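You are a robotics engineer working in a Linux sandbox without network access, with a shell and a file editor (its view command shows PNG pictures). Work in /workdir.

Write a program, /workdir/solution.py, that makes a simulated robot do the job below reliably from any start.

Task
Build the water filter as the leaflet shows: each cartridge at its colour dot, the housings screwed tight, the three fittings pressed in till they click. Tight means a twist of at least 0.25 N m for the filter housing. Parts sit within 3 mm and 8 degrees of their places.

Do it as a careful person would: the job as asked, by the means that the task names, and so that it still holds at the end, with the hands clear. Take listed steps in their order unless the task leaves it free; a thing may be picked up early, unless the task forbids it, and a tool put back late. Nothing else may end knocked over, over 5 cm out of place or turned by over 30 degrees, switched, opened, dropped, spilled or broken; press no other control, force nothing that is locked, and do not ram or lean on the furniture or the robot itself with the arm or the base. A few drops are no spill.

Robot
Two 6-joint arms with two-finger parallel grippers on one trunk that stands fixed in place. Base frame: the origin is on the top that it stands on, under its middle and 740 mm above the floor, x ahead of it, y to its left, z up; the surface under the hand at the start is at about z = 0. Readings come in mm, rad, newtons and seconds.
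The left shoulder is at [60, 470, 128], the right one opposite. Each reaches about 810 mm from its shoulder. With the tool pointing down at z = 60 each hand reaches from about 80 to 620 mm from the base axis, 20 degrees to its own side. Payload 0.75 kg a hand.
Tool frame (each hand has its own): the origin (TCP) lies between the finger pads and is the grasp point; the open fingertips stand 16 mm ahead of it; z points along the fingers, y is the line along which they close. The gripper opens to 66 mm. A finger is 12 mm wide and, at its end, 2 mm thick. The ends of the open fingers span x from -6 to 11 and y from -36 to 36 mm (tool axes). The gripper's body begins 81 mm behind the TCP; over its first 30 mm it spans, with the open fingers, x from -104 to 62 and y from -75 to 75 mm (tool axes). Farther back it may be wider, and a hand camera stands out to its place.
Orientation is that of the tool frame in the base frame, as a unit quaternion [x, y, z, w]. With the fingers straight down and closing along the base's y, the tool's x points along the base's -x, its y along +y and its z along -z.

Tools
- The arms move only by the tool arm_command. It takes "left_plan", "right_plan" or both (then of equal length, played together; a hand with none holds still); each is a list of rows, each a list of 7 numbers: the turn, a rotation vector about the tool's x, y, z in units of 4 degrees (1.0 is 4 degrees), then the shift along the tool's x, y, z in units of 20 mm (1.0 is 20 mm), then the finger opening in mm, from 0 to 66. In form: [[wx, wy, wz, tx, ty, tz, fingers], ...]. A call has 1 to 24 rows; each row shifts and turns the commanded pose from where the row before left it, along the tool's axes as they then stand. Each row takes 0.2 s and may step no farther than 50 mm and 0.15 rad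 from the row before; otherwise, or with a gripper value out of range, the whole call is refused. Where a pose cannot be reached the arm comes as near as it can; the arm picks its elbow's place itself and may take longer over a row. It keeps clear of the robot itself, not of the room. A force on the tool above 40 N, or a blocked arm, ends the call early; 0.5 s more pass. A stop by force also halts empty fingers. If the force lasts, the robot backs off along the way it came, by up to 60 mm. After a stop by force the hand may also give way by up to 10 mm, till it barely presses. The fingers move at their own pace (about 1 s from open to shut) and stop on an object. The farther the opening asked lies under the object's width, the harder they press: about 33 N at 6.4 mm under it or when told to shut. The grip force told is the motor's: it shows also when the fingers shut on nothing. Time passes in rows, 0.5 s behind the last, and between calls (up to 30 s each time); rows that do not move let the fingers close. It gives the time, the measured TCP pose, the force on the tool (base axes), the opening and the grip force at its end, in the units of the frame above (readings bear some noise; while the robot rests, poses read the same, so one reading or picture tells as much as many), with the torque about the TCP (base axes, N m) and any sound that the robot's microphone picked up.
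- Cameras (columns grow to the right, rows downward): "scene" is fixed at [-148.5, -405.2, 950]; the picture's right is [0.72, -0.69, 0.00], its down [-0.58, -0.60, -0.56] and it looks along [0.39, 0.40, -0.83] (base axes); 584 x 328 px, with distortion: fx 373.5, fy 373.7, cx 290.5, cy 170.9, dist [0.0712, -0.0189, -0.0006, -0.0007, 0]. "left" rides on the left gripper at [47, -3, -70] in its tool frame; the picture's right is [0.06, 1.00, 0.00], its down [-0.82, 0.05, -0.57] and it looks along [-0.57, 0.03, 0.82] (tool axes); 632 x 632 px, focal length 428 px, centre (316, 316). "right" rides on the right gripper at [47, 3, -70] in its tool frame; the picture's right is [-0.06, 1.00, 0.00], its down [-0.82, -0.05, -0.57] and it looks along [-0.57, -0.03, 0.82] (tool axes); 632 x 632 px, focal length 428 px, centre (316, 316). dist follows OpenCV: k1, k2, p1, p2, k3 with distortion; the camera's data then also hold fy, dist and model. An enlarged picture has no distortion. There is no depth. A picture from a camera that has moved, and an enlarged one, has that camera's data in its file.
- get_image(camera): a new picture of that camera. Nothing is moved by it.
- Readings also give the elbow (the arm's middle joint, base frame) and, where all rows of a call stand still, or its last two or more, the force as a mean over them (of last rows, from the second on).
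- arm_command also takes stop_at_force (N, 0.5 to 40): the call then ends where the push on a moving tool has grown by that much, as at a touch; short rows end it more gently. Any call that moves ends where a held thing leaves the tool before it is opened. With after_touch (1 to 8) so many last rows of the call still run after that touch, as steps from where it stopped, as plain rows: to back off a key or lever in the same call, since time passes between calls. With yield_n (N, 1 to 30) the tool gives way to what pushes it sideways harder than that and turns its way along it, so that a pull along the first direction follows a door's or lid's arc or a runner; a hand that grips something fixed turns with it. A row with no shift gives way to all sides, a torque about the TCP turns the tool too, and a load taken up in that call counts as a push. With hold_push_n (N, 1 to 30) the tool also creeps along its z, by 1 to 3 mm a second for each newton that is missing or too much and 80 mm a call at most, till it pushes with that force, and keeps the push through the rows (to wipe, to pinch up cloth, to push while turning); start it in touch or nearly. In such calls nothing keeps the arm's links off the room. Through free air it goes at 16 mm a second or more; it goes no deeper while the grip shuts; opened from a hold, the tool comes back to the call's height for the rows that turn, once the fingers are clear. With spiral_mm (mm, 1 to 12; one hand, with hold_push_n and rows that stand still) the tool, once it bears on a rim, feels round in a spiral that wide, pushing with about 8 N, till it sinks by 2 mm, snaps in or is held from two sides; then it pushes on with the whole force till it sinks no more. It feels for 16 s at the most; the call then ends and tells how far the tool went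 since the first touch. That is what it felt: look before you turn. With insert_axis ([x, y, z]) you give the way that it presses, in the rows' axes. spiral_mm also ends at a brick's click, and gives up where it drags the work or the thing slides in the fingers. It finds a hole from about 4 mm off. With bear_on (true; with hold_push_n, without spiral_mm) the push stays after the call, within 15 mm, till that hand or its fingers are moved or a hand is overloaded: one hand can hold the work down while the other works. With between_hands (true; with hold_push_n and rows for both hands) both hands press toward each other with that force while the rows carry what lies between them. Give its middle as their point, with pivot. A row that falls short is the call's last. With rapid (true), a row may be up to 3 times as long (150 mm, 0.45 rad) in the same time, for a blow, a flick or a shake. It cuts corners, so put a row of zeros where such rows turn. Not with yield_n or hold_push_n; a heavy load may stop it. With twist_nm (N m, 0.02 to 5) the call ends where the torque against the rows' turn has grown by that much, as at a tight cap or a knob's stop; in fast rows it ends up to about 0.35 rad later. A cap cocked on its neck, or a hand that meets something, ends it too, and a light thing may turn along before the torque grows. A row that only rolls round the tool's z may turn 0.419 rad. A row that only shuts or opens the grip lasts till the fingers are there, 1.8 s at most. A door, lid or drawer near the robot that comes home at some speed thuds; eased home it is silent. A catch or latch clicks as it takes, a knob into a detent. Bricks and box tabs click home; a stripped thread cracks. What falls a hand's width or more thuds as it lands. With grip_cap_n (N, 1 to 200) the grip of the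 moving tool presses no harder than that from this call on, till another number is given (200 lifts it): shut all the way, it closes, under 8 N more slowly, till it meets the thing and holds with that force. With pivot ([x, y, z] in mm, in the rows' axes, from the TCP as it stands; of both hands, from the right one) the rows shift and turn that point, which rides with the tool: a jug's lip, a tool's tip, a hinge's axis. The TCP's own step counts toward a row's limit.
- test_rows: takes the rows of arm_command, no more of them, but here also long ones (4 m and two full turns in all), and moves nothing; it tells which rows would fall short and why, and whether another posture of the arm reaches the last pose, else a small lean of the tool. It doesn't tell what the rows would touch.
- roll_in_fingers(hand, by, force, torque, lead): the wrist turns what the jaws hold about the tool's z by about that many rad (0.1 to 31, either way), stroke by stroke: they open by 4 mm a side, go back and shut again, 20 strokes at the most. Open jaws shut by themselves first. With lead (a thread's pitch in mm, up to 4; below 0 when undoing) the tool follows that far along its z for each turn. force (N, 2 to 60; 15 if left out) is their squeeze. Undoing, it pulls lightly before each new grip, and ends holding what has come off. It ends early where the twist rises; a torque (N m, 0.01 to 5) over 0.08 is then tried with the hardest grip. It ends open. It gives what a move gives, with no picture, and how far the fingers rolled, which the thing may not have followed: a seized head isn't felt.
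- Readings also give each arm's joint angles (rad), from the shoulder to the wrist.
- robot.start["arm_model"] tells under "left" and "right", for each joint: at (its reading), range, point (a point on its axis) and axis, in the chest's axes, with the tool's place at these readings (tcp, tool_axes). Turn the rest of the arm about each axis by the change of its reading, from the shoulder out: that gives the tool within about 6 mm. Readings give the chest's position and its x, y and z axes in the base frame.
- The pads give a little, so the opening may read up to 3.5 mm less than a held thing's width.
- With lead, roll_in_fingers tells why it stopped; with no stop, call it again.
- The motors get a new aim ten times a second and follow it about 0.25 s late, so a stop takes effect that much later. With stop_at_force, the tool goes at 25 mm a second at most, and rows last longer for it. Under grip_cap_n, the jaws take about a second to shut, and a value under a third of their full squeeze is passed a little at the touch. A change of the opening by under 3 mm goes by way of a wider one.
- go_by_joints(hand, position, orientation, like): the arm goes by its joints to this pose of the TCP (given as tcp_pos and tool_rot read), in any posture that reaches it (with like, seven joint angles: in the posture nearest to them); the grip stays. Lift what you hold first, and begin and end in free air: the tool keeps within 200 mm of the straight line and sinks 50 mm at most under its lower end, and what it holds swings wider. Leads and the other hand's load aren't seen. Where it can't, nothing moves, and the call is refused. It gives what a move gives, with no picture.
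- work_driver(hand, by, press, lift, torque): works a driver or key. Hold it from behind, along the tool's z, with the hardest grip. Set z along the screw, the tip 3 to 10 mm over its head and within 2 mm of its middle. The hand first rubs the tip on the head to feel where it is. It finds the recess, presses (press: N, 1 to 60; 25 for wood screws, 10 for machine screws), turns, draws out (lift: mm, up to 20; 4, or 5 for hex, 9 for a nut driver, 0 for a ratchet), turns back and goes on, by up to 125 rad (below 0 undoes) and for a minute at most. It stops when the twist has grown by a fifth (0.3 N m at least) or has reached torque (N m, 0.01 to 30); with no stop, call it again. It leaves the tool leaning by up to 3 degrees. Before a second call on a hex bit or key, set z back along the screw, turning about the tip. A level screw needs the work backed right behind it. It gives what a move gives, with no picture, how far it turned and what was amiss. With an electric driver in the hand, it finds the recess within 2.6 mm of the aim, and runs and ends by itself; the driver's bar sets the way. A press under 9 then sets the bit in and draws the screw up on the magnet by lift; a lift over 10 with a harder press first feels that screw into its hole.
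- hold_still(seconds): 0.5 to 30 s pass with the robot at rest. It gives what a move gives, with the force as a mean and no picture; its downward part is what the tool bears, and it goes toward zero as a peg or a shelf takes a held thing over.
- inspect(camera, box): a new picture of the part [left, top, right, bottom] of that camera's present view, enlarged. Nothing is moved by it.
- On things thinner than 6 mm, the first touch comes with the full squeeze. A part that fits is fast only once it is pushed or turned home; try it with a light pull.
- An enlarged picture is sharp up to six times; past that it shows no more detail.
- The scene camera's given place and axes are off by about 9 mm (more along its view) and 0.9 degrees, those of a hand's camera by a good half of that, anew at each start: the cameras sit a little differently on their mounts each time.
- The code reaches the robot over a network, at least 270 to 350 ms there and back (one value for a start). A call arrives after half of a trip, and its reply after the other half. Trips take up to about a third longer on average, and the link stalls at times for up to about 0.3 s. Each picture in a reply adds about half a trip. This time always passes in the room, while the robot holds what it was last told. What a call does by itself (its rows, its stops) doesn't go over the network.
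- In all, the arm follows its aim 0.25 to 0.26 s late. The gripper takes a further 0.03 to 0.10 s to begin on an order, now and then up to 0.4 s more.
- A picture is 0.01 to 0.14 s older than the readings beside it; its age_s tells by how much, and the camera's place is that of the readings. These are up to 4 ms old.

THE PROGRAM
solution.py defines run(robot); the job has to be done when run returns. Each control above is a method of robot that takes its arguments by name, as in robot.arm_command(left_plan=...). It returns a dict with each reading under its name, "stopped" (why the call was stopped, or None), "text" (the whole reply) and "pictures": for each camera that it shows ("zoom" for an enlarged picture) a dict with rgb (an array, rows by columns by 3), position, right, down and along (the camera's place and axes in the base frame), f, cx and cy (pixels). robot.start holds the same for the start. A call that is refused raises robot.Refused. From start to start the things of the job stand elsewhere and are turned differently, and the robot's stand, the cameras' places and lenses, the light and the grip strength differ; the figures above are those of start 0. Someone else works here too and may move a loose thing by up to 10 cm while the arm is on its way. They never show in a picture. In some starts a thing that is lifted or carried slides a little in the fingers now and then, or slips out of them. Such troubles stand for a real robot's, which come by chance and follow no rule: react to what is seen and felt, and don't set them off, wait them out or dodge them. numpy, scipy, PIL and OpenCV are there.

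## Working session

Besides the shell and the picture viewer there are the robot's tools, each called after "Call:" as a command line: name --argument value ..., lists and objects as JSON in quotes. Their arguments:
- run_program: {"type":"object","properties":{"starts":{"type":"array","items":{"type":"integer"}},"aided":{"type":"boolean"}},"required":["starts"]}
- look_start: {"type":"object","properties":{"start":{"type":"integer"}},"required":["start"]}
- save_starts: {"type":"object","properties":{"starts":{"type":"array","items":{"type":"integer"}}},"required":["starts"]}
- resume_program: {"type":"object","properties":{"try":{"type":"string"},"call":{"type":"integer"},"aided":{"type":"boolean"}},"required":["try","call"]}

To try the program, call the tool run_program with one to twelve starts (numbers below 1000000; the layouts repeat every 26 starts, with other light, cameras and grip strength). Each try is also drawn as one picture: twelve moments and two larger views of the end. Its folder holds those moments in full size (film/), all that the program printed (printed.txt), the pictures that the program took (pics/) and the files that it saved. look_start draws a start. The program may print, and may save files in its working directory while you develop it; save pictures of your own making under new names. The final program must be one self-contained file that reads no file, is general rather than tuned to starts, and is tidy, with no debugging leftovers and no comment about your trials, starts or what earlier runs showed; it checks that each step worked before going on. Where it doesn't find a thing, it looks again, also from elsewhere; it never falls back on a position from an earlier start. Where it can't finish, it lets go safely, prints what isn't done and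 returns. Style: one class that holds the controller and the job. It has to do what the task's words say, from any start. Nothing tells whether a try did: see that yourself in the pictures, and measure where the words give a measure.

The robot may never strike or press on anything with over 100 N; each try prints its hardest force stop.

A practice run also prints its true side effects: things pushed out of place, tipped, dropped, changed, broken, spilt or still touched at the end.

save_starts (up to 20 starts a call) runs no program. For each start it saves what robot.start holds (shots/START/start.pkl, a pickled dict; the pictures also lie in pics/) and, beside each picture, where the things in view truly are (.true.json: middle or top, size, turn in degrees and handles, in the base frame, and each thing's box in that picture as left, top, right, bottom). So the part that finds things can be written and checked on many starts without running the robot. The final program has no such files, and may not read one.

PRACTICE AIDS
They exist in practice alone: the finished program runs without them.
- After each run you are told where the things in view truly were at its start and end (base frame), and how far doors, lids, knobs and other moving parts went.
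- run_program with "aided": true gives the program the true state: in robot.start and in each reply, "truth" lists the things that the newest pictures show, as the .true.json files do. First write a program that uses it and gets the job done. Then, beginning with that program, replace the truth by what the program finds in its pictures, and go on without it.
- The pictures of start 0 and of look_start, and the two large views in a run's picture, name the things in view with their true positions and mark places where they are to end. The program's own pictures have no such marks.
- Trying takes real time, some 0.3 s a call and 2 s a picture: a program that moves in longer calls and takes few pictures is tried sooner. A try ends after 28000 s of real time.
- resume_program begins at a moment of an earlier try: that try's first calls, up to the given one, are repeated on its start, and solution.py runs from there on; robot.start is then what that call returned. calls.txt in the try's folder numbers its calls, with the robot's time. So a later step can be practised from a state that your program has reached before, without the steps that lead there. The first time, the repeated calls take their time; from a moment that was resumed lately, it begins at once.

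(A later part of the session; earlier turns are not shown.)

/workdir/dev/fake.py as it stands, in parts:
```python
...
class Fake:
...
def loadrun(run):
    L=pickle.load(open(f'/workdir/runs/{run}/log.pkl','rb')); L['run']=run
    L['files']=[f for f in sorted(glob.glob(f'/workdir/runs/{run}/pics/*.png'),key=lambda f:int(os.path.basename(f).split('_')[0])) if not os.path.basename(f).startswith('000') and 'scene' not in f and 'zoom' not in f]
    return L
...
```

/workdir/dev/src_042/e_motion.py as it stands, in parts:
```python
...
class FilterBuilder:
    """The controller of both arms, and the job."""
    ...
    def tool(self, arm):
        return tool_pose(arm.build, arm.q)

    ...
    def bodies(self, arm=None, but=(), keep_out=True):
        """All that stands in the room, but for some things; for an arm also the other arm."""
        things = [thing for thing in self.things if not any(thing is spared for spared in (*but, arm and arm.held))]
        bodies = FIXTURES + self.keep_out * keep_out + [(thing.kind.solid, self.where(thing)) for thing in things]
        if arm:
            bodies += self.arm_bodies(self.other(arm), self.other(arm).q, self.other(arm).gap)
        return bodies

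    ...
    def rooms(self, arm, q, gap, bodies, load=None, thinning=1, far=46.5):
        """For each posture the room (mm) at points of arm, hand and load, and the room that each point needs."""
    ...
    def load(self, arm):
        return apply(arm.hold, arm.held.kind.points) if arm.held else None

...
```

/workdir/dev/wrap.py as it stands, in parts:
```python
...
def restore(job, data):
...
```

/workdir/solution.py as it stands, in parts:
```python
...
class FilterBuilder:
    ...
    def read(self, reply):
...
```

Call:
run_program --starts '[186,187,188,189,190,191,192,193,194,195,196,197]'

```text
start 186: the program ran to its end; ended at 2001 s after 768 calls; force stops 0; side effects: none; picture: runs/042_start186/film.png
truly, at the start (base frame, mm): water filter base middle [263.0, 65.0, 26.0], turned 150.0 degrees; housing seal middle [290.0, 358.0, 31.0], turned -83.0 degrees; orange filter cartridge middle [361.0, 480.0, 55.0], turned -83.0 degrees; housing seal middle [375.0, 368.0, 31.0], turned -83.0 degrees; black filter cartridge middle [446.0, 490.0, 55.0], turned -83.0 degrees; housing seal middle [459.0, 378.0, 31.0], turned -83.0 degrees; green filter cartridge middle [59.0, 324.0, 50.0], turned 59.0 degrees; filter housing middle [252.0, -237.0, 80.0], turned 0.0 degrees; filter housing middle [348.0, -274.0, 80.0], turned 170.0 degrees; filter housing middle [421.0, -162.0, 80.0], turned -137.0 degrees; inlet elbow middle [392.0, -453.0, 8.0], turned 143.0 degrees; filter spout middle [562.0, -406.0, 10.0], turned 31.0 degrees; drain stopper middle [423.0, -390.0, 16.0], turned 3.0 degrees; housing board middle [319.0, -225.0, 10.0], turned -94.0 degrees; water filter leaflet middle [584.0, 9.0, 133.0], turned -90.0 degrees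; cartridge board middle [369.0, 420.0, 14.0], turned -83.0 degrees
truly, at the end (base frame, mm): water filter base middle [263.0, 69.0, 26.0], turned 151.0 degrees; orange filter cartridge middle [337.0, 26.0, 78.0], turned -157.0 degrees; black filter cartridge middle [263.0, 68.0, 78.0], turned -38.0 degrees; housing seal middle [189.0, 111.0, 31.0], turned 63.0 degrees; green filter cartridge middle [189.0, 110.0, 78.0], turned -164.0 degrees; filter housing middle [263.0, 69.0, 93.0], turned 83.0 degrees; filter housing middle [189.0, 110.0, 93.0], turned -76.0 degrees; filter housing middle [337.0, 27.0, 93.0], turned -143.0 degrees; inlet elbow middle [393.0, 5.0, 49.0], turned 150.0 degrees; filter spout middle [138.0, 142.0, 112.0], turned 151.0 degrees; drain stopper middle [151.0, 164.0, 44.0], turned 110.0 degrees; cartridge board middle [369.0, 420.0, 14.0], turned -83.0 degrees; housing board middle [319.0, -225.0, 10.0], turned -94.0 degrees
Setback: the right arm stopped in row 16 (right hand): the held thing left the tool; the commanded pose is now the measured one
Setback: the housing is not where it was
Setback: there is no way to bring the stopper to its place
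The filter is built.

start 187: the program ran to its end; ended at 2060 s after 778 calls; force stops 0; side effects: none; picture: runs/042_start187/film.png
truly, at the start (base frame, mm): water filter base middle [331.0, 105.0, 26.0], turned -15.0 degrees; housing seal middle [305.0, 379.0, 31.0], turned -95.0 degrees; orange filter cartridge middle [400.0, 484.0, 55.0], turned -95.0 degrees; housing seal middle [390.0, 371.0, 31.0], turned -95.0 degrees; black filter cartridge middle [484.0, 476.0, 55.0], turned -95.0 degrees; housing seal middle [475.0, 364.0, 31.0], turned -95.0 degrees; green filter cartridge middle [96.0, 324.0, 50.0], turned -19.0 degrees; filter housing middle [285.0, -172.0, 80.0], turned 22.0 degrees; filter housing middle [413.0, -200.0, 80.0], turned 145.0 degrees; filter housing middle [442.0, -312.0, 80.0], turned 11.0 degrees; inlet elbow middle [246.0, -441.0, 8.0], turned 141.0 degrees; filter spout middle [470.0, -446.0, 10.0], turned -162.0 degrees; drain stopper middle [313.0, -23.0, 16.0], turned -129.0 degrees; housing board middle [368.0, -260.0, 10.0], turned -90.0 degrees; water filter leaflet middle [618.0, 60.0, 133.0], turned -90.0 degrees; cartridge board middle [395.0, 424.0, 14.0], turned -95.0 degrees
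truly, at the end (base frame, mm): water filter base middle [330.0, 105.0, 26.0], turned -15.0 degrees; housing seal middle [330.0, 104.0, 31.0], turned 104.0 degrees; orange filter cartridge middle [248.0, 127.0, 78.0], turned -21.0 degrees; housing seal middle [248.0, 127.0, 31.0], turned -105.0 degrees; black filter cartridge middle [330.0, 104.0, 78.0], turned -114.0 degrees; green filter cartridge middle [412.0, 83.0, 78.0], turned 117.0 degrees; filter housing middle [248.0, 127.0, 93.0], turned 60.0 degrees; filter housing middle [330.0, 105.0, 93.0], turned -146.0 degrees; filter housing middle [412.0, 82.0, 93.0], turned 19.0 degrees; inlet elbow middle [188.0, 134.0, 49.0], turned -12.0 degrees; filter spout middle [470.0, 65.0, 112.0], turned -14.0 degrees; drain stopper middle [463.0, 40.0, 44.0], turned 169.0 degrees; cartridge board middle [395.0, 424.0, 14.0], turned -95.0 degrees; housing board middle [368.0, -260.0, 10.0], turned -90.0 degrees
The filter is built.

start 188: the program ran to its end; ended at 2154 s after 822 calls; force stops 0; side effects: none; picture: runs/042_start188/film.png
truly, at the start (base frame, mm): water filter base middle [285.0, -1.0, 26.0], turned 177.0 degrees; housing seal middle [283.0, 277.0, 31.0], turned -90.0 degrees; orange filter cartridge middle [368.0, 390.0, 55.0], turned -90.0 degrees; housing seal middle [368.0, 277.0, 31.0], turned -90.0 degrees; black filter cartridge middle [445.0, 520.0, 50.0], turned -176.0 degrees; housing seal middle [453.0, 277.0, 31.0], turned -90.0 degrees; green filter cartridge middle [159.0, 342.0, 50.0], turned 129.0 degrees; filter housing middle [342.0, -342.0, 80.0], turned -28.0 degrees; filter housing middle [368.0, -250.0, 80.0], turned -90.0 degrees; filter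 housing middle [462.0, -259.0, 80.0], turned 77.0 degrees; inlet elbow middle [222.0, -142.0, 8.0], turned -22.0 degrees; filter spout middle [644.0, -387.0, 10.0], turned 172.0 degrees; drain stopper middle [158.0, -100.0, 16.0], turned 151.0 degrees; cartridge board middle [368.0, 330.0, 14.0], turned -90.0 degrees; housing board middle [368.0, -310.0, 10.0], turned -90.0 degrees; water filter leaflet middle [623.0, 1.0, 133.0], turned -90.0 degrees
truly, at the end (base frame, mm): water filter base middle [285.0, 0.0, 26.0], turned 178.0 degrees; housing seal middle [370.0, -4.0, 31.0], turned -153.0 degrees; orange filter cartridge middle [370.0, -4.0, 78.0], turned -92.0 degrees; housing seal middle [286.0, 0.0, 31.0], turned -91.0 degrees; black filter cartridge middle [285.0, 0.0, 78.0], turned 62.0 degrees; housing seal middle [200.0, 3.0, 31.0], turned -91.0 degrees; green filter cartridge middle [200.0, 3.0, 78.0], turned -7.0 degrees; filter housing middle [200.0, 3.0, 93.0], turned -67.0 degrees; filter housing middle [370.0, -3.0, 93.0], turned -25.0 degrees; filter housing middle [285.0, 0.0, 93.0], turned 53.0 degrees; inlet elbow middle [430.0, 3.0, 49.0], turned 178.0 degrees; filter spout middle [140.0, 8.0, 112.0], turned 178.0 degrees; drain stopper middle [141.0, 34.0, 44.0], turned 164.0 degrees; cartridge board middle [368.0, 330.0, 14.0], turned -90.0 degrees; housing board middle [368.0, -310.0, 10.0], turned -90.0 degrees
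The filter is built.

start 189: the program ran to its end; ended at 2238 s after 856 calls; force stops 0; side effects: none; picture: runs/042_start189/film.png
truly, at the start (base frame, mm): water filter base middle [323.0, -93.0, 26.0], turned -170.0 degrees; housing seal middle [283.0, 277.0, 31.0], turned -90.0 degrees; orange filter cartridge middle [367.0, 487.0, 50.0], turned -50.0 degrees; housing seal middle [368.0, 277.0, 31.0], turned -90.0 degrees; black filter cartridge middle [558.0, 478.0, 50.0], turned 21.0 degrees; housing seal middle [453.0, 277.0, 31.0], turned -90.0 degrees; filter housing middle [283.0, -262.0, 80.0], turned -134.0 degrees; filter housing middle [368.0, -250.0, 80.0], turned -90.0 degrees; filter housing middle [481.0, -367.0, 80.0], turned -88.0 degrees; inlet elbow middle [339.0, -482.0, 8.0], turned -76.0 degrees; filter spout middle [539.0, -285.0, 10.0], turned 88.0 degrees; drain stopper middle [83.0, -289.0, 16.0], turned 121.0 degrees; housing board middle [368.0, -310.0, 10.0], turned -90.0 degrees; water filter leaflet middle [621.0, 26.0, 133.0], turned -89.0 degrees; cartridge board middle [368.0, 330.0, 14.0], turned -90.0 degrees
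truly, at the end (base frame, mm): water filter base middle [323.0, -93.0, 26.0], turned -170.0 degrees; housing seal middle [407.0, -79.0, 31.0], turned 115.0 degrees; orange filter cartridge middle [407.0, -79.0, 78.0], turned 153.0 degrees; housing seal middle [323.0, -92.0, 31.0], turned 72.0 degrees; black filter cartridge middle [323.0, -93.0, 78.0], turned -135.0 degrees; filter housing middle [323.0, -93.0, 93.0], turned 18.0 degrees; filter housing middle [407.0, -78.0, 93.0], turned 153.0 degrees; filter housing middle [239.0, -107.0, 93.0], turned 125.0 degrees; inlet elbow middle [464.0, -60.0, 49.0], turned -169.0 degrees; filter spout middle [180.0, -115.0, 112.0], turned -171.0 degrees; drain stopper middle [175.0, -90.0, 44.0], turned -49.0 degrees; cartridge board middle [368.0, 330.0, 14.0], turned -90.0 degrees; housing board middle [368.0, -310.0, 10.0], turned -90.0 degrees
Setback: a pose is out of the left arm's reach
Setback: the right arm stopped in row 9 (right hand): the held thing left the tool; the commanded pose is now the measured one
Setback: the left arm stopped in row 14 (left hand): the held thing left the tool; the commanded pose is now the measured one
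The filter is built.

start 190: the program ran to its end; ended at 2343 s after 898 calls; force stops 0; side effects: none; picture: runs/042_start190/film.png
truly, at the start (base frame, mm): water filter base middle [270.0, 27.0, 26.0], turned -166.0 degrees; housing seal middle [283.0, 277.0, 31.0], turned -90.0 degrees; orange filter cartridge middle [383.0, 510.0, 50.0], turned -77.0 degrees; housing seal middle [368.0, 277.0, 31.0], turned -90.0 degrees; black filter cartridge middle [553.0, 421.0, 50.0], turned 97.0 degrees; housing seal middle [453.0, 277.0, 31.0], turned -90.0 degrees; green filter cartridge middle [189.0, 367.0, 50.0], turned -113.0 degrees; filter housing middle [283.0, -250.0, 80.0], turned -90.0 degrees; filter housing middle [393.0, -246.0, 80.0], turned -96.0 degrees; filter housing middle [468.0, -294.0, 80.0], turned -104.0 degrees; inlet elbow middle [106.0, -222.0, 8.0], turned 54.0 degrees; filter spout middle [489.0, -46.0, 13.0], turned -170.0 degrees; drain stopper middle [513.0, -49.0, 9.0], turned 101.0 degrees; cartridge board middle [368.0, 330.0, 14.0], turned -90.0 degrees; housing board middle [368.0, -310.0, 10.0], turned -90.0 degrees; water filter leaflet middle [623.0, 26.0, 133.0], turned -88.0 degrees
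truly, at the end (base frame, mm): water filter base middle [269.0, 32.0, 26.0], turned -167.0 degrees; orange filter cartridge middle [352.0, 51.0, 78.0], turned 178.0 degrees; filter housing middle [352.0, 51.0, 93.0], turned -129.0 degrees; filter housing middle [269.0, 32.0, 93.0], turned -75.0 degrees; filter housing middle [187.0, 13.0, 93.0], turned -67.0 degrees; inlet elbow middle [409.0, 73.0, 49.0], turned -171.0 degrees; filter spout middle [128.0, 2.0, 112.0], turned -168.0 degrees; drain stopper middle [122.0, 27.0, 44.0], turned 153.0 degrees; cartridge board middle [368.0, 330.0, 14.0], turned -90.0 degrees; housing board middle [368.0, -310.0, 10.0], turned -90.0 degrees
Setback: the stopper is nowhere to be seen
The filter is built.

start 191: the program ran to its end; ended at 2083 s after 780 calls; force stops 0; side effects: none; picture: runs/042_start191/film.png
truly, at the start (base frame, mm): water filter base middle [244.0, 65.0, 26.0], turned -34.0 degrees; housing seal middle [283.0, 277.0, 31.0], turned -90.0 degrees; orange filter cartridge middle [275.0, 524.0, 50.0], turned -55.0 degrees; housing seal middle [368.0, 277.0, 31.0], turned -90.0 degrees; black filter cartridge middle [362.0, 500.0, 50.0], turned 72.0 degrees; housing seal middle [453.0, 277.0, 31.0], turned -90.0 degrees; green filter cartridge middle [99.0, 339.0, 50.0], turned 95.0 degrees; filter housing middle [219.0, -304.0, 80.0], turned -127.0 degrees; filter housing middle [321.0, -334.0, 80.0], turned 110.0 degrees; filter housing middle [408.0, -301.0, 80.0], turned -94.0 degrees; inlet elbow middle [312.0, -107.0, 8.0], turned -131.0 degrees; filter spout middle [485.0, -420.0, 10.0], turned 102.0 degrees; drain stopper middle [460.0, -66.0, 16.0], turned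 122.0 degrees; cartridge board middle [368.0, 330.0, 14.0], turned -90.0 degrees; housing board middle [320.0, -355.0, 10.0], turned -94.0 degrees; water filter leaflet middle [624.0, 42.0, 133.0], turned -89.0 degrees
truly, at the end (base frame, mm): water filter base middle [244.0, 65.0, 26.0], turned -34.0 degrees; orange filter cartridge middle [174.0, 112.0, 78.0], turned -89.0 degrees; housing seal middle [244.0, 65.0, 31.0], turned 56.0 degrees; black filter cartridge middle [244.0, 64.0, 78.0], turned 37.0 degrees; green filter cartridge middle [314.0, 17.0, 78.0], turned -72.0 degrees; filter housing middle [173.0, 113.0, 93.0], turned 12.0 degrees; filter housing middle [314.0, 17.0, 93.0], turned 99.0 degrees; filter housing middle [244.0, 65.0, 93.0], turned -105.0 degrees; inlet elbow middle [119.0, 139.0, 49.0], turned -35.0 degrees; filter spout middle [363.0, -18.0, 112.0], turned -34.0 degrees; drain stopper middle [348.0, -40.0, 44.0], turned -123.0 degrees; housing board middle [320.0, -355.0, 10.0], turned -94.0 degrees; cartridge board middle [368.0, 330.0, 14.0], turned -90.0 degrees
The filter is built.

start 192: the program ran to its end; ended at 1899 s after 730 calls; force stops 0; side effects: none; picture: runs/042_start192/film.png
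truly, at the start (base frame, mm): water filter base middle [256.0, 59.0, 26.0], turned 10.0 degrees; housing seal middle [278.0, 239.0, 31.0], turned -92.0 degrees; orange filter cartridge middle [328.0, 489.0, 50.0], turned -131.0 degrees; housing seal middle [363.0, 237.0, 31.0], turned -92.0 degrees; black filter cartridge middle [518.0, 452.0, 50.0], turned 53.0 degrees; housing seal middle [448.0, 234.0, 31.0], turned -92.0 degrees; green filter cartridge middle [209.0, 342.0, 50.0], turned 49.0 degrees; filter housing middle [295.0, -404.0, 80.0], turned -132.0 degrees; filter housing middle [382.0, -356.0, 80.0], turned 84.0 degrees; filter housing middle [396.0, -260.0, 80.0], turned 93.0 degrees; inlet elbow middle [279.0, -206.0, 8.0], turned -77.0 degrees; filter spout middle [388.0, -122.0, 10.0], turned 16.0 degrees; cartridge board middle [364.0, 290.0, 14.0], turned -92.0 degrees; water filter leaflet middle [618.0, 10.0, 133.0], turned -90.0 degrees; housing board middle [389.0, -354.0, 10.0], turned -87.0 degrees
truly, at the end (base frame, mm): water filter base middle [256.0, 59.0, 26.0], turned 10.0 degrees; orange filter cartridge middle [173.0, 44.0, 78.0], turned -2.0 degrees; housing seal middle [257.0, 59.0, 31.0], turned -79.0 degrees; black filter cartridge middle [256.0, 59.0, 78.0], turned -102.0 degrees; housing seal middle [340.0, 73.0, 31.0], turned -79.0 degrees; green filter cartridge middle [340.0, 73.0, 78.0], turned -108.0 degrees; filter housing middle [340.0, 74.0, 93.0], turned -159.0 degrees; filter housing middle [256.0, 59.0, 93.0], turned 88.0 degrees; filter housing middle [172.0, 45.0, 93.0], turned -115.0 degrees; inlet elbow middle [115.0, 26.0, 49.0], turned 12.0 degrees; filter spout middle [399.0, 82.0, 112.0], turned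 10.0 degrees; drain stopper middle [404.0, 56.0, 44.0], turned -139.0 degrees; housing board middle [389.0, -354.0, 10.0], turned -87.0 degrees; cartridge board middle [364.0, 290.0, 14.0], turned -92.0 degrees
The filter is built.

start 193: the program ran to its end; ended at 2004 s after 743 calls; force stops 0; side effects: none; picture: runs/042_start193/film.png
truly, at the start (base frame, mm): water filter base middle [238.0, -24.0, 26.0], turned -125.0 degrees; housing seal middle [274.0, 253.0, 31.0], turned -90.0 degrees; orange filter cartridge middle [456.0, 484.0, 50.0], turned 51.0 degrees; housing seal middle [359.0, 253.0, 31.0], turned -90.0 degrees; black filter cartridge middle [444.0, 366.0, 55.0], turned -90.0 degrees; housing seal middle [444.0, 253.0, 31.0], turned -90.0 degrees; green filter cartridge middle [242.0, 474.0, 50.0], turned 74.0 degrees; filter housing middle [249.0, -262.0, 80.0], turned -89.0 degrees; filter housing middle [335.0, -309.0, 80.0], turned 22.0 degrees; filter housing middle [419.0, -260.0, 80.0], turned -89.0 degrees; inlet elbow middle [600.0, -362.0, 8.0], turned 180.0 degrees; filter spout middle [400.0, -385.0, 89.0], turned -89.0 degrees; drain stopper middle [342.0, -467.0, 16.0], turned -22.0 degrees; cartridge board middle [359.0, 306.0, 14.0], turned -90.0 degrees; water filter leaflet middle [609.0, 33.0, 133.0], turned -89.0 degrees; housing board middle [335.0, -321.0, 10.0], turned -89.0 degrees
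truly, at the end (base frame, mm): water filter base middle [237.0, -21.0, 26.0], turned -126.0 degrees; housing seal middle [287.0, 47.0, 31.0], turned 144.0 degrees; orange filter cartridge middle [287.0, 47.0, 78.0], turned 44.0 degrees; black filter cartridge middle [237.0, -22.0, 78.0], turned -151.0 degrees; green filter cartridge middle [188.0, -91.0, 78.0], turned 129.0 degrees; filter housing middle [287.0, 47.0, 93.0], turned 47.0 degrees; filter housing middle [188.0, -90.0, 93.0], turned 68.0 degrees; filter housing middle [237.0, -21.0, 93.0], turned -61.0 degrees; inlet elbow middle [315.0, 101.0, 49.0], turned -126.0 degrees; filter spout middle [151.0, -138.0, 112.0], turned -126.0 degrees; drain stopper middle [130.0, -123.0, 44.0], turned -123.0 degrees; housing board middle [334.0, -321.0, 10.0], turned -90.0 degrees; cartridge board middle [359.0, 306.0, 14.0], turned -90.0 degrees
Setback: the right arm stopped in row 9 (right hand): the held thing left the tool; the commanded pose is now the measured one
The filter is built.

start 194: the program ran to its end; ended at 2195 s after 846 calls; force stops 0; side effects: none; picture: runs/042_start194/film.png
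truly, at the start (base frame, mm): water filter base middle [177.0, 61.0, 26.0], turned 73.0 degrees; housing seal middle [233.0, 327.0, 31.0], turned -90.0 degrees; orange filter cartridge middle [181.0, 564.0, 50.0], turned -16.0 degrees; housing seal middle [318.0, 327.0, 31.0], turned -90.0 degrees; black filter cartridge middle [403.0, 440.0, 55.0], turned -90.0 degrees; housing seal middle [403.0, 327.0, 31.0], turned -90.0 degrees; green filter cartridge middle [141.0, 295.0, 50.0], turned 115.0 degrees; filter housing middle [209.0, -172.0, 80.0], turned 15.0 degrees; filter housing middle [325.0, -199.0, 80.0], turned -74.0 degrees; filter housing middle [400.0, -212.0, 80.0], turned -180.0 degrees; inlet elbow middle [432.0, -389.0, 8.0], turned -78.0 degrees; filter spout middle [593.0, -159.0, 11.0], turned 58.0 degrees; drain stopper middle [234.0, -398.0, 16.0], turned -138.0 degrees; housing board middle [315.0, -256.0, 10.0], turned -91.0 degrees; water filter leaflet middle [566.0, 81.0, 133.0], turned -90.0 degrees; cartridge board middle [318.0, 380.0, 14.0], turned -90.0 degrees
truly, at the end (base frame, mm): water filter base middle [177.0, 63.0, 26.0], turned 73.0 degrees; housing seal middle [152.0, -19.0, 31.0], turned -48.0 degrees; orange filter cartridge middle [152.0, -19.0, 78.0], turned -17.0 degrees; housing seal middle [177.0, 63.0, 31.0], turned -15.0 degrees; black filter cartridge middle [176.0, 62.0, 78.0], turned 13.0 degrees; housing seal middle [202.0, 144.0, 31.0], turned -17.0 degrees; green filter cartridge middle [201.0, 144.0, 78.0], turned 113.0 degrees; filter housing middle [152.0, -19.0, 93.0], turned -173.0 degrees; filter housing middle [177.0, 63.0, 93.0], turned -23.0 degrees; filter housing middle [201.0, 144.0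, 93.0], turned -159.0 degrees; inlet elbow middle [143.0, -78.0, 49.0], turned 75.0 degrees; filter spout middle [220.0, 200.0, 112.0], turned 72.0 degrees; drain stopper middle [246.0, 193.0, 44.0], turned 56.0 degrees; cartridge board middle [318.0, 380.0, 14.0], turned -90.0 degrees; housing board middle [315.0, -256.0, 10.0], turned -91.0 degrees
Setback: the seal does not go in
Setback: there is no way to bring the stopper to its place
The filter is built.

start 195: the program ran to its end; ended at 2382 s after 889 calls; force stops 0; side effects: none; picture: runs/042_start195/film.png
truly, at the start (base frame, mm): water filter base middle [266.0, -56.0, 26.0], turned -11.0 degrees; housing seal middle [235.0, 229.0, 31.0], turned -81.0 degrees; orange filter cartridge middle [302.0, 354.0, 55.0], turned -81.0 degrees; housing seal middle [319.0, 242.0, 31.0], turned -81.0 degrees; black filter cartridge middle [394.0, 476.0, 50.0], turned 75.0 degrees; housing seal middle [403.0, 255.0, 31.0], turned -81.0 degrees; green filter cartridge middle [316.0, 497.0, 50.0], turned -110.0 degrees; filter housing middle [311.0, -306.0, 80.0], turned -171.0 degrees; filter housing middle [387.0, -310.0, 80.0], turned -80.0 degrees; filter housing middle [453.0, -231.0, 80.0], turned 109.0 degrees; inlet elbow middle [104.0, -209.0, 8.0], turned 124.0 degrees; filter spout middle [616.0, -178.0, 11.0], turned 81.0 degrees; cartridge board middle [311.0, 294.0, 14.0], turned -81.0 degrees; water filter leaflet middle [587.0, 46.0, 133.0], turned -93.0 degrees; housing board middle [368.0, -310.0, 10.0], turned -90.0 degrees
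truly, at the end (base frame, mm): water filter base middle [265.0, -59.0, 26.0], turned -12.0 degrees; housing seal middle [183.0, -43.0, 31.0], turned -101.0 degrees; orange filter cartridge middle [182.0, -42.0, 78.0], turned 147.0 degrees; housing seal middle [265.0, -60.0, 31.0], turned 49.0 degrees; black filter cartridge middle [265.0, -59.0, 78.0], turned 49.0 degrees; housing seal middle [349.0, -77.0, 31.0], turned 138.0 degrees; green filter cartridge middle [348.0, -77.0, 78.0], turned 102.0 degrees; filter housing middle [182.0, -42.0, 93.0], turned -9.0 degrees; filter housing middle [348.0, -76.0, 93.0], turned -51.0 degrees; filter housing middle [265.0, -59.0, 93.0], turned -91.0 degrees; inlet elbow middle [121.0, -38.0, 49.0], turned -12.0 degrees; filter spout middle [408.0, -91.0, 112.0], turned -8.0 degrees; drain stopper middle [401.0, -116.0, 44.0], turned 134.0 degrees; housing board middle [368.0, -310.0, 10.0], turned -90.0 degrees; cartridge board middle [311.0, 294.0, 14.0], turned -81.0 degrees
Setback: there is no free way for the right arm
Setback: there is no free way for the right arm
The filter is built.

start 196: the program ran to its end; ended at 1995 s after 760 calls; force stops 0; side effects: none; picture: runs/042_start196/film.png
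truly, at the start (base frame, mm): water filter base middle [273.0, 28.0, 26.0], turned 7.0 degrees; housing seal middle [236.0, 274.0, 31.0], turned -89.0 degrees; orange filter cartridge middle [297.0, 474.0, 50.0], turned -166.0 degrees; housing seal middle [321.0, 275.0, 31.0], turned -89.0 degrees; black filter cartridge middle [374.0, 473.0, 50.0], turned -111.0 degrees; housing seal middle [406.0, 276.0, 31.0], turned -89.0 degrees; green filter cartridge middle [235.0, 387.0, 55.0], turned -89.0 degrees; filter housing middle [267.0, -312.0, 80.0], turned -117.0 degrees; filter housing middle [311.0, -217.0, 80.0], turned 178.0 degrees; filter housing middle [416.0, -288.0, 80.0], turned 165.0 degrees; inlet elbow middle [481.0, -462.0, 8.0], turned -30.0 degrees; filter spout middle [264.0, -552.0, 9.0], turned -90.0 degrees; drain stopper middle [179.0, -230.0, 16.0], turned -91.0 degrees; housing board middle [364.0, -290.0, 10.0], turned -92.0 degrees; cartridge board middle [321.0, 328.0, 14.0], turned -89.0 degrees; water filter leaflet middle [618.0, 10.0, 133.0], turned -90.0 degrees
truly, at the end (base frame, mm): water filter base middle [273.0, 29.0, 26.0], turned 6.0 degrees; orange filter cartridge middle [189.0, 19.0, 78.0], turned 140.0 degrees; housing seal middle [273.0, 29.0, 31.0], turned 136.0 degrees; black filter cartridge middle [274.0, 29.0, 78.0], turned 152.0 degrees; green filter cartridge middle [358.0, 38.0, 78.0], turned 171.0 degrees; filter housing middle [273.0, 29.0, 93.0], turned -117.0 degrees; filter housing middle [189.0, 20.0, 93.0], turned 177.0 degrees; filter housing middle [358.0, 38.0, 93.0], turned 135.0 degrees; inlet elbow middle [131.0, 5.0, 49.0], turned 10.0 degrees; filter spout middle [418.0, 43.0, 112.0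], turned 6.0 degrees; drain stopper middle [421.0, 17.0, 44.0], turned 80.0 degrees; cartridge board middle [321.0, 328.0, 14.0], turned -89.0 degrees; housing board middle [364.0, -290.0, 10.0], turned -92.0 degrees
Setback: the seal sticks
The filter is built.

start 197: the program ran to its end; ended at 1984 s after 765 calls; force stops 0; side effects: none; picture: runs/042_start197/film.png
truly, at the start (base frame, mm): water filter base middle [226.0, 12.0, 26.0], turned -96.0 degrees; orange filter cartridge middle [312.0, 497.0, 50.0], turned -109.0 degrees; black filter cartridge middle [403.0, 390.0, 55.0], turned -90.0 degrees; housing seal middle [403.0, 277.0, 31.0], turned -90.0 degrees; green filter cartridge middle [30.0, 285.0, 50.0], turned 122.0 degrees; filter housing middle [235.0, -279.0, 80.0], turned 145.0 degrees; filter housing middle [318.0, -250.0, 80.0], turned -90.0 degrees; filter housing middle [334.0, -343.0, 80.0], turned -106.0 degrees; inlet elbow middle [500.0, -353.0, 8.0], turned -12.0 degrees; filter spout middle [24.0, -157.0, 10.0], turned 172.0 degrees; drain stopper middle [362.0, -466.0, 16.0], turned 80.0 degrees; housing board middle [318.0, -310.0, 10.0], turned -90.0 degrees; water filter leaflet middle [581.0, 19.0, 133.0], turned -91.0 degrees; cartridge board middle [318.0, 330.0, 14.0], turned -90.0 degrees
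truly, at the end (base frame, mm): water filter base middle [223.0, 16.0, 26.0], turned -98.0 degrees; green filter cartridge middle [211.0, -68.0, 78.0], turned -65.0 degrees; filter housing middle [223.0, 16.0, 93.0], turned 130.0 degrees; filter housing middle [235.0, 100.0, 93.0], turned 59.0 degrees; filter housing middle [211.0, -68.0, 93.0], turned 149.0 degrees; inlet elbow middle [235.0, 160.0, 49.0], turned -93.0 degrees; filter spout middle [201.0, -127.0, 112.0], turned -98.0 degrees; drain stopper middle [175.0, -124.0, 44.0], turned 59.0 degrees; housing board middle [318.0, -310.0, 10.0], turned -90.0 degrees; cartridge board middle [318.0, 330.0, 14.0], turned -90.0 degrees
The filter is built.
```

```bash
cd /workdir/dev; cat > u34.py <<'E'
import cv2,glob,os,sys,numpy as np
rows=[]
for run in sys.argv[1:]:
    fs=[f for f in sorted(glob.glob(f'/workdir/runs/{run}/pics/*.png'),key=lambda f:int(os.path.basename(f).split('_')[0])) if 'scene' not in f]
    rows.append(np.hstack([cv2.resize(cv2.imread(fs[k]),(300,300)) for k in (-22,-12,-2,-1)]))
cv2.imwrite('/workdir/tmp/a.png',np.vstack(rows))
E
python u34.py 042_start189 042_start190 042_start197
cat > u35.py <<'E'
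from fake import *
L=loadrun('041_start169')
for s in L['snaps']:
    if 741<s[0]<748:
        job=FilterBuilder(Fake()); restore(job,s[2]); a=job.right
        room,need=job.rooms(a,a.q,a.gap,job.bodies(a),job.load(a),2); k=(room-need)[0].argmin()
        print(s[:2],a.q.round(2),job.tool(a)[:3,3].round(),(room-need).min().round(1),k,room.shape,len(job.load(a)))
print([e for e in L['events'] if e.startswith(('[74'))][:12])
E
python u35.py
```

```text
(742, 'pass spout') [0.36 0.63 1.22 0.12 0.99 2.32] [ 590. -245.   62.] 25.7 120 (1, 776) 170
(743, 'setback') [0.36 0.63 1.22 0.12 0.99 2.32] [ 590. -245.   62.] 25.7 120 (1, 776) 170
(743, 'pass spout') [0.36 0.63 1.22 0.12 0.99 2.32] [ 590. -245.   62.] 25.7 120 (1, 776) 170
(745, 'setback') [0.36 0.63 1.22 0.11 0.99 2.32] [ 590. -245.   62.] 25.9 120 (1, 776) 170
(747, 'pass spout') [ 0.1  -0.3   1.35  0.    1.74  0.  ] [ 356. -447.  396.] 40.0 0 (1, 776) 170
['[742] SNAP pass spout', '[743] SETBACK there is no free way for the right arm', '[743] SNAP setback', '[743] SNAP pass spout', '[745] SETBACK there is no free way for the right arm', '[745] SNAP setback', '[747] SNAP pass spout']
```

View /workdir/tmp/a.png

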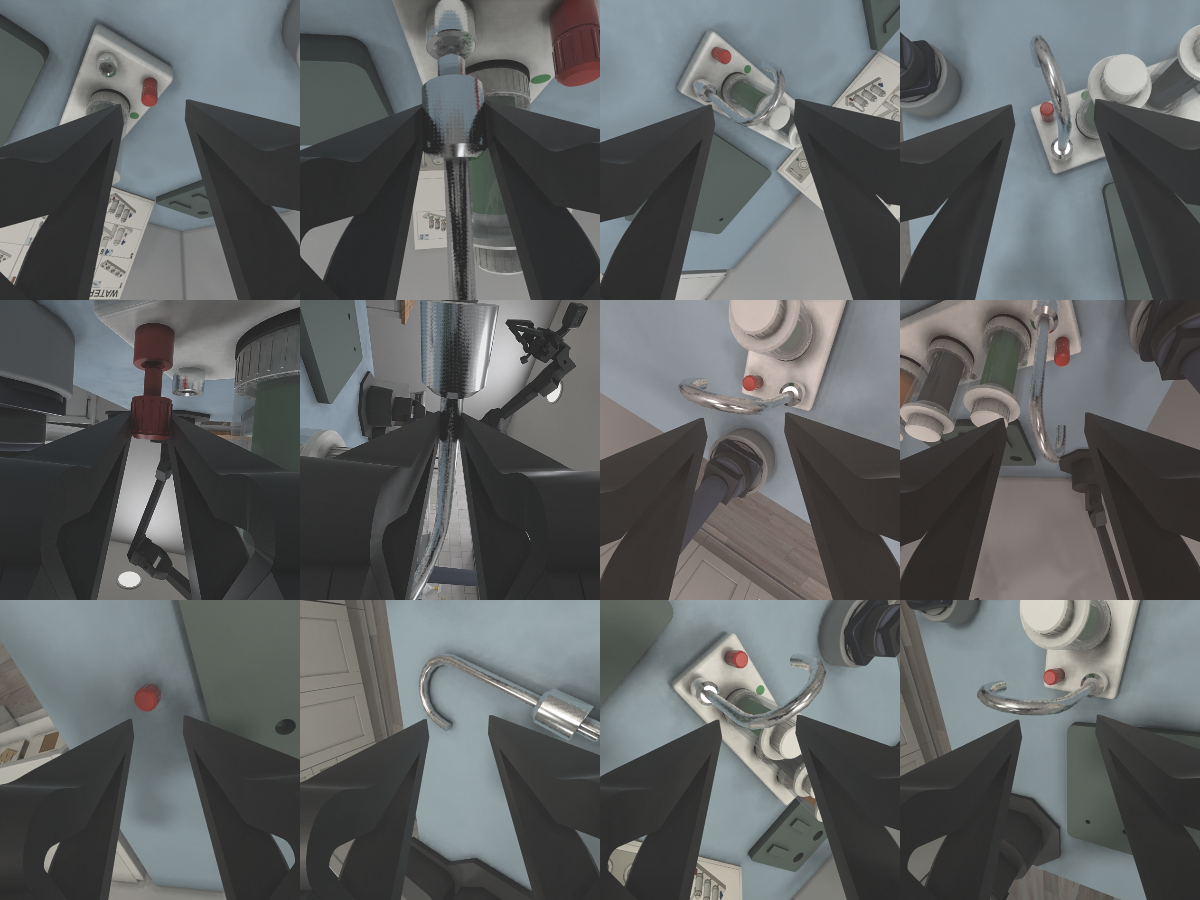

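```bash
cd /workdir; cmp solution.py dev/final_042.py && echo same; wc -l solution.py; python -c "import ast;ast.parse(open('solution.py').read());print('ok')"; grep -n "open(\|pickle\|truth\|imwrite\|\.save(" solution.py | head; ls -d tries/* 2>/dev/null | tail -5; ls
```

```text
same
2066 solution.py
ok
dev
lay.py
pics
runs
sheet.py
shots
solution.py
start0
tmp
```

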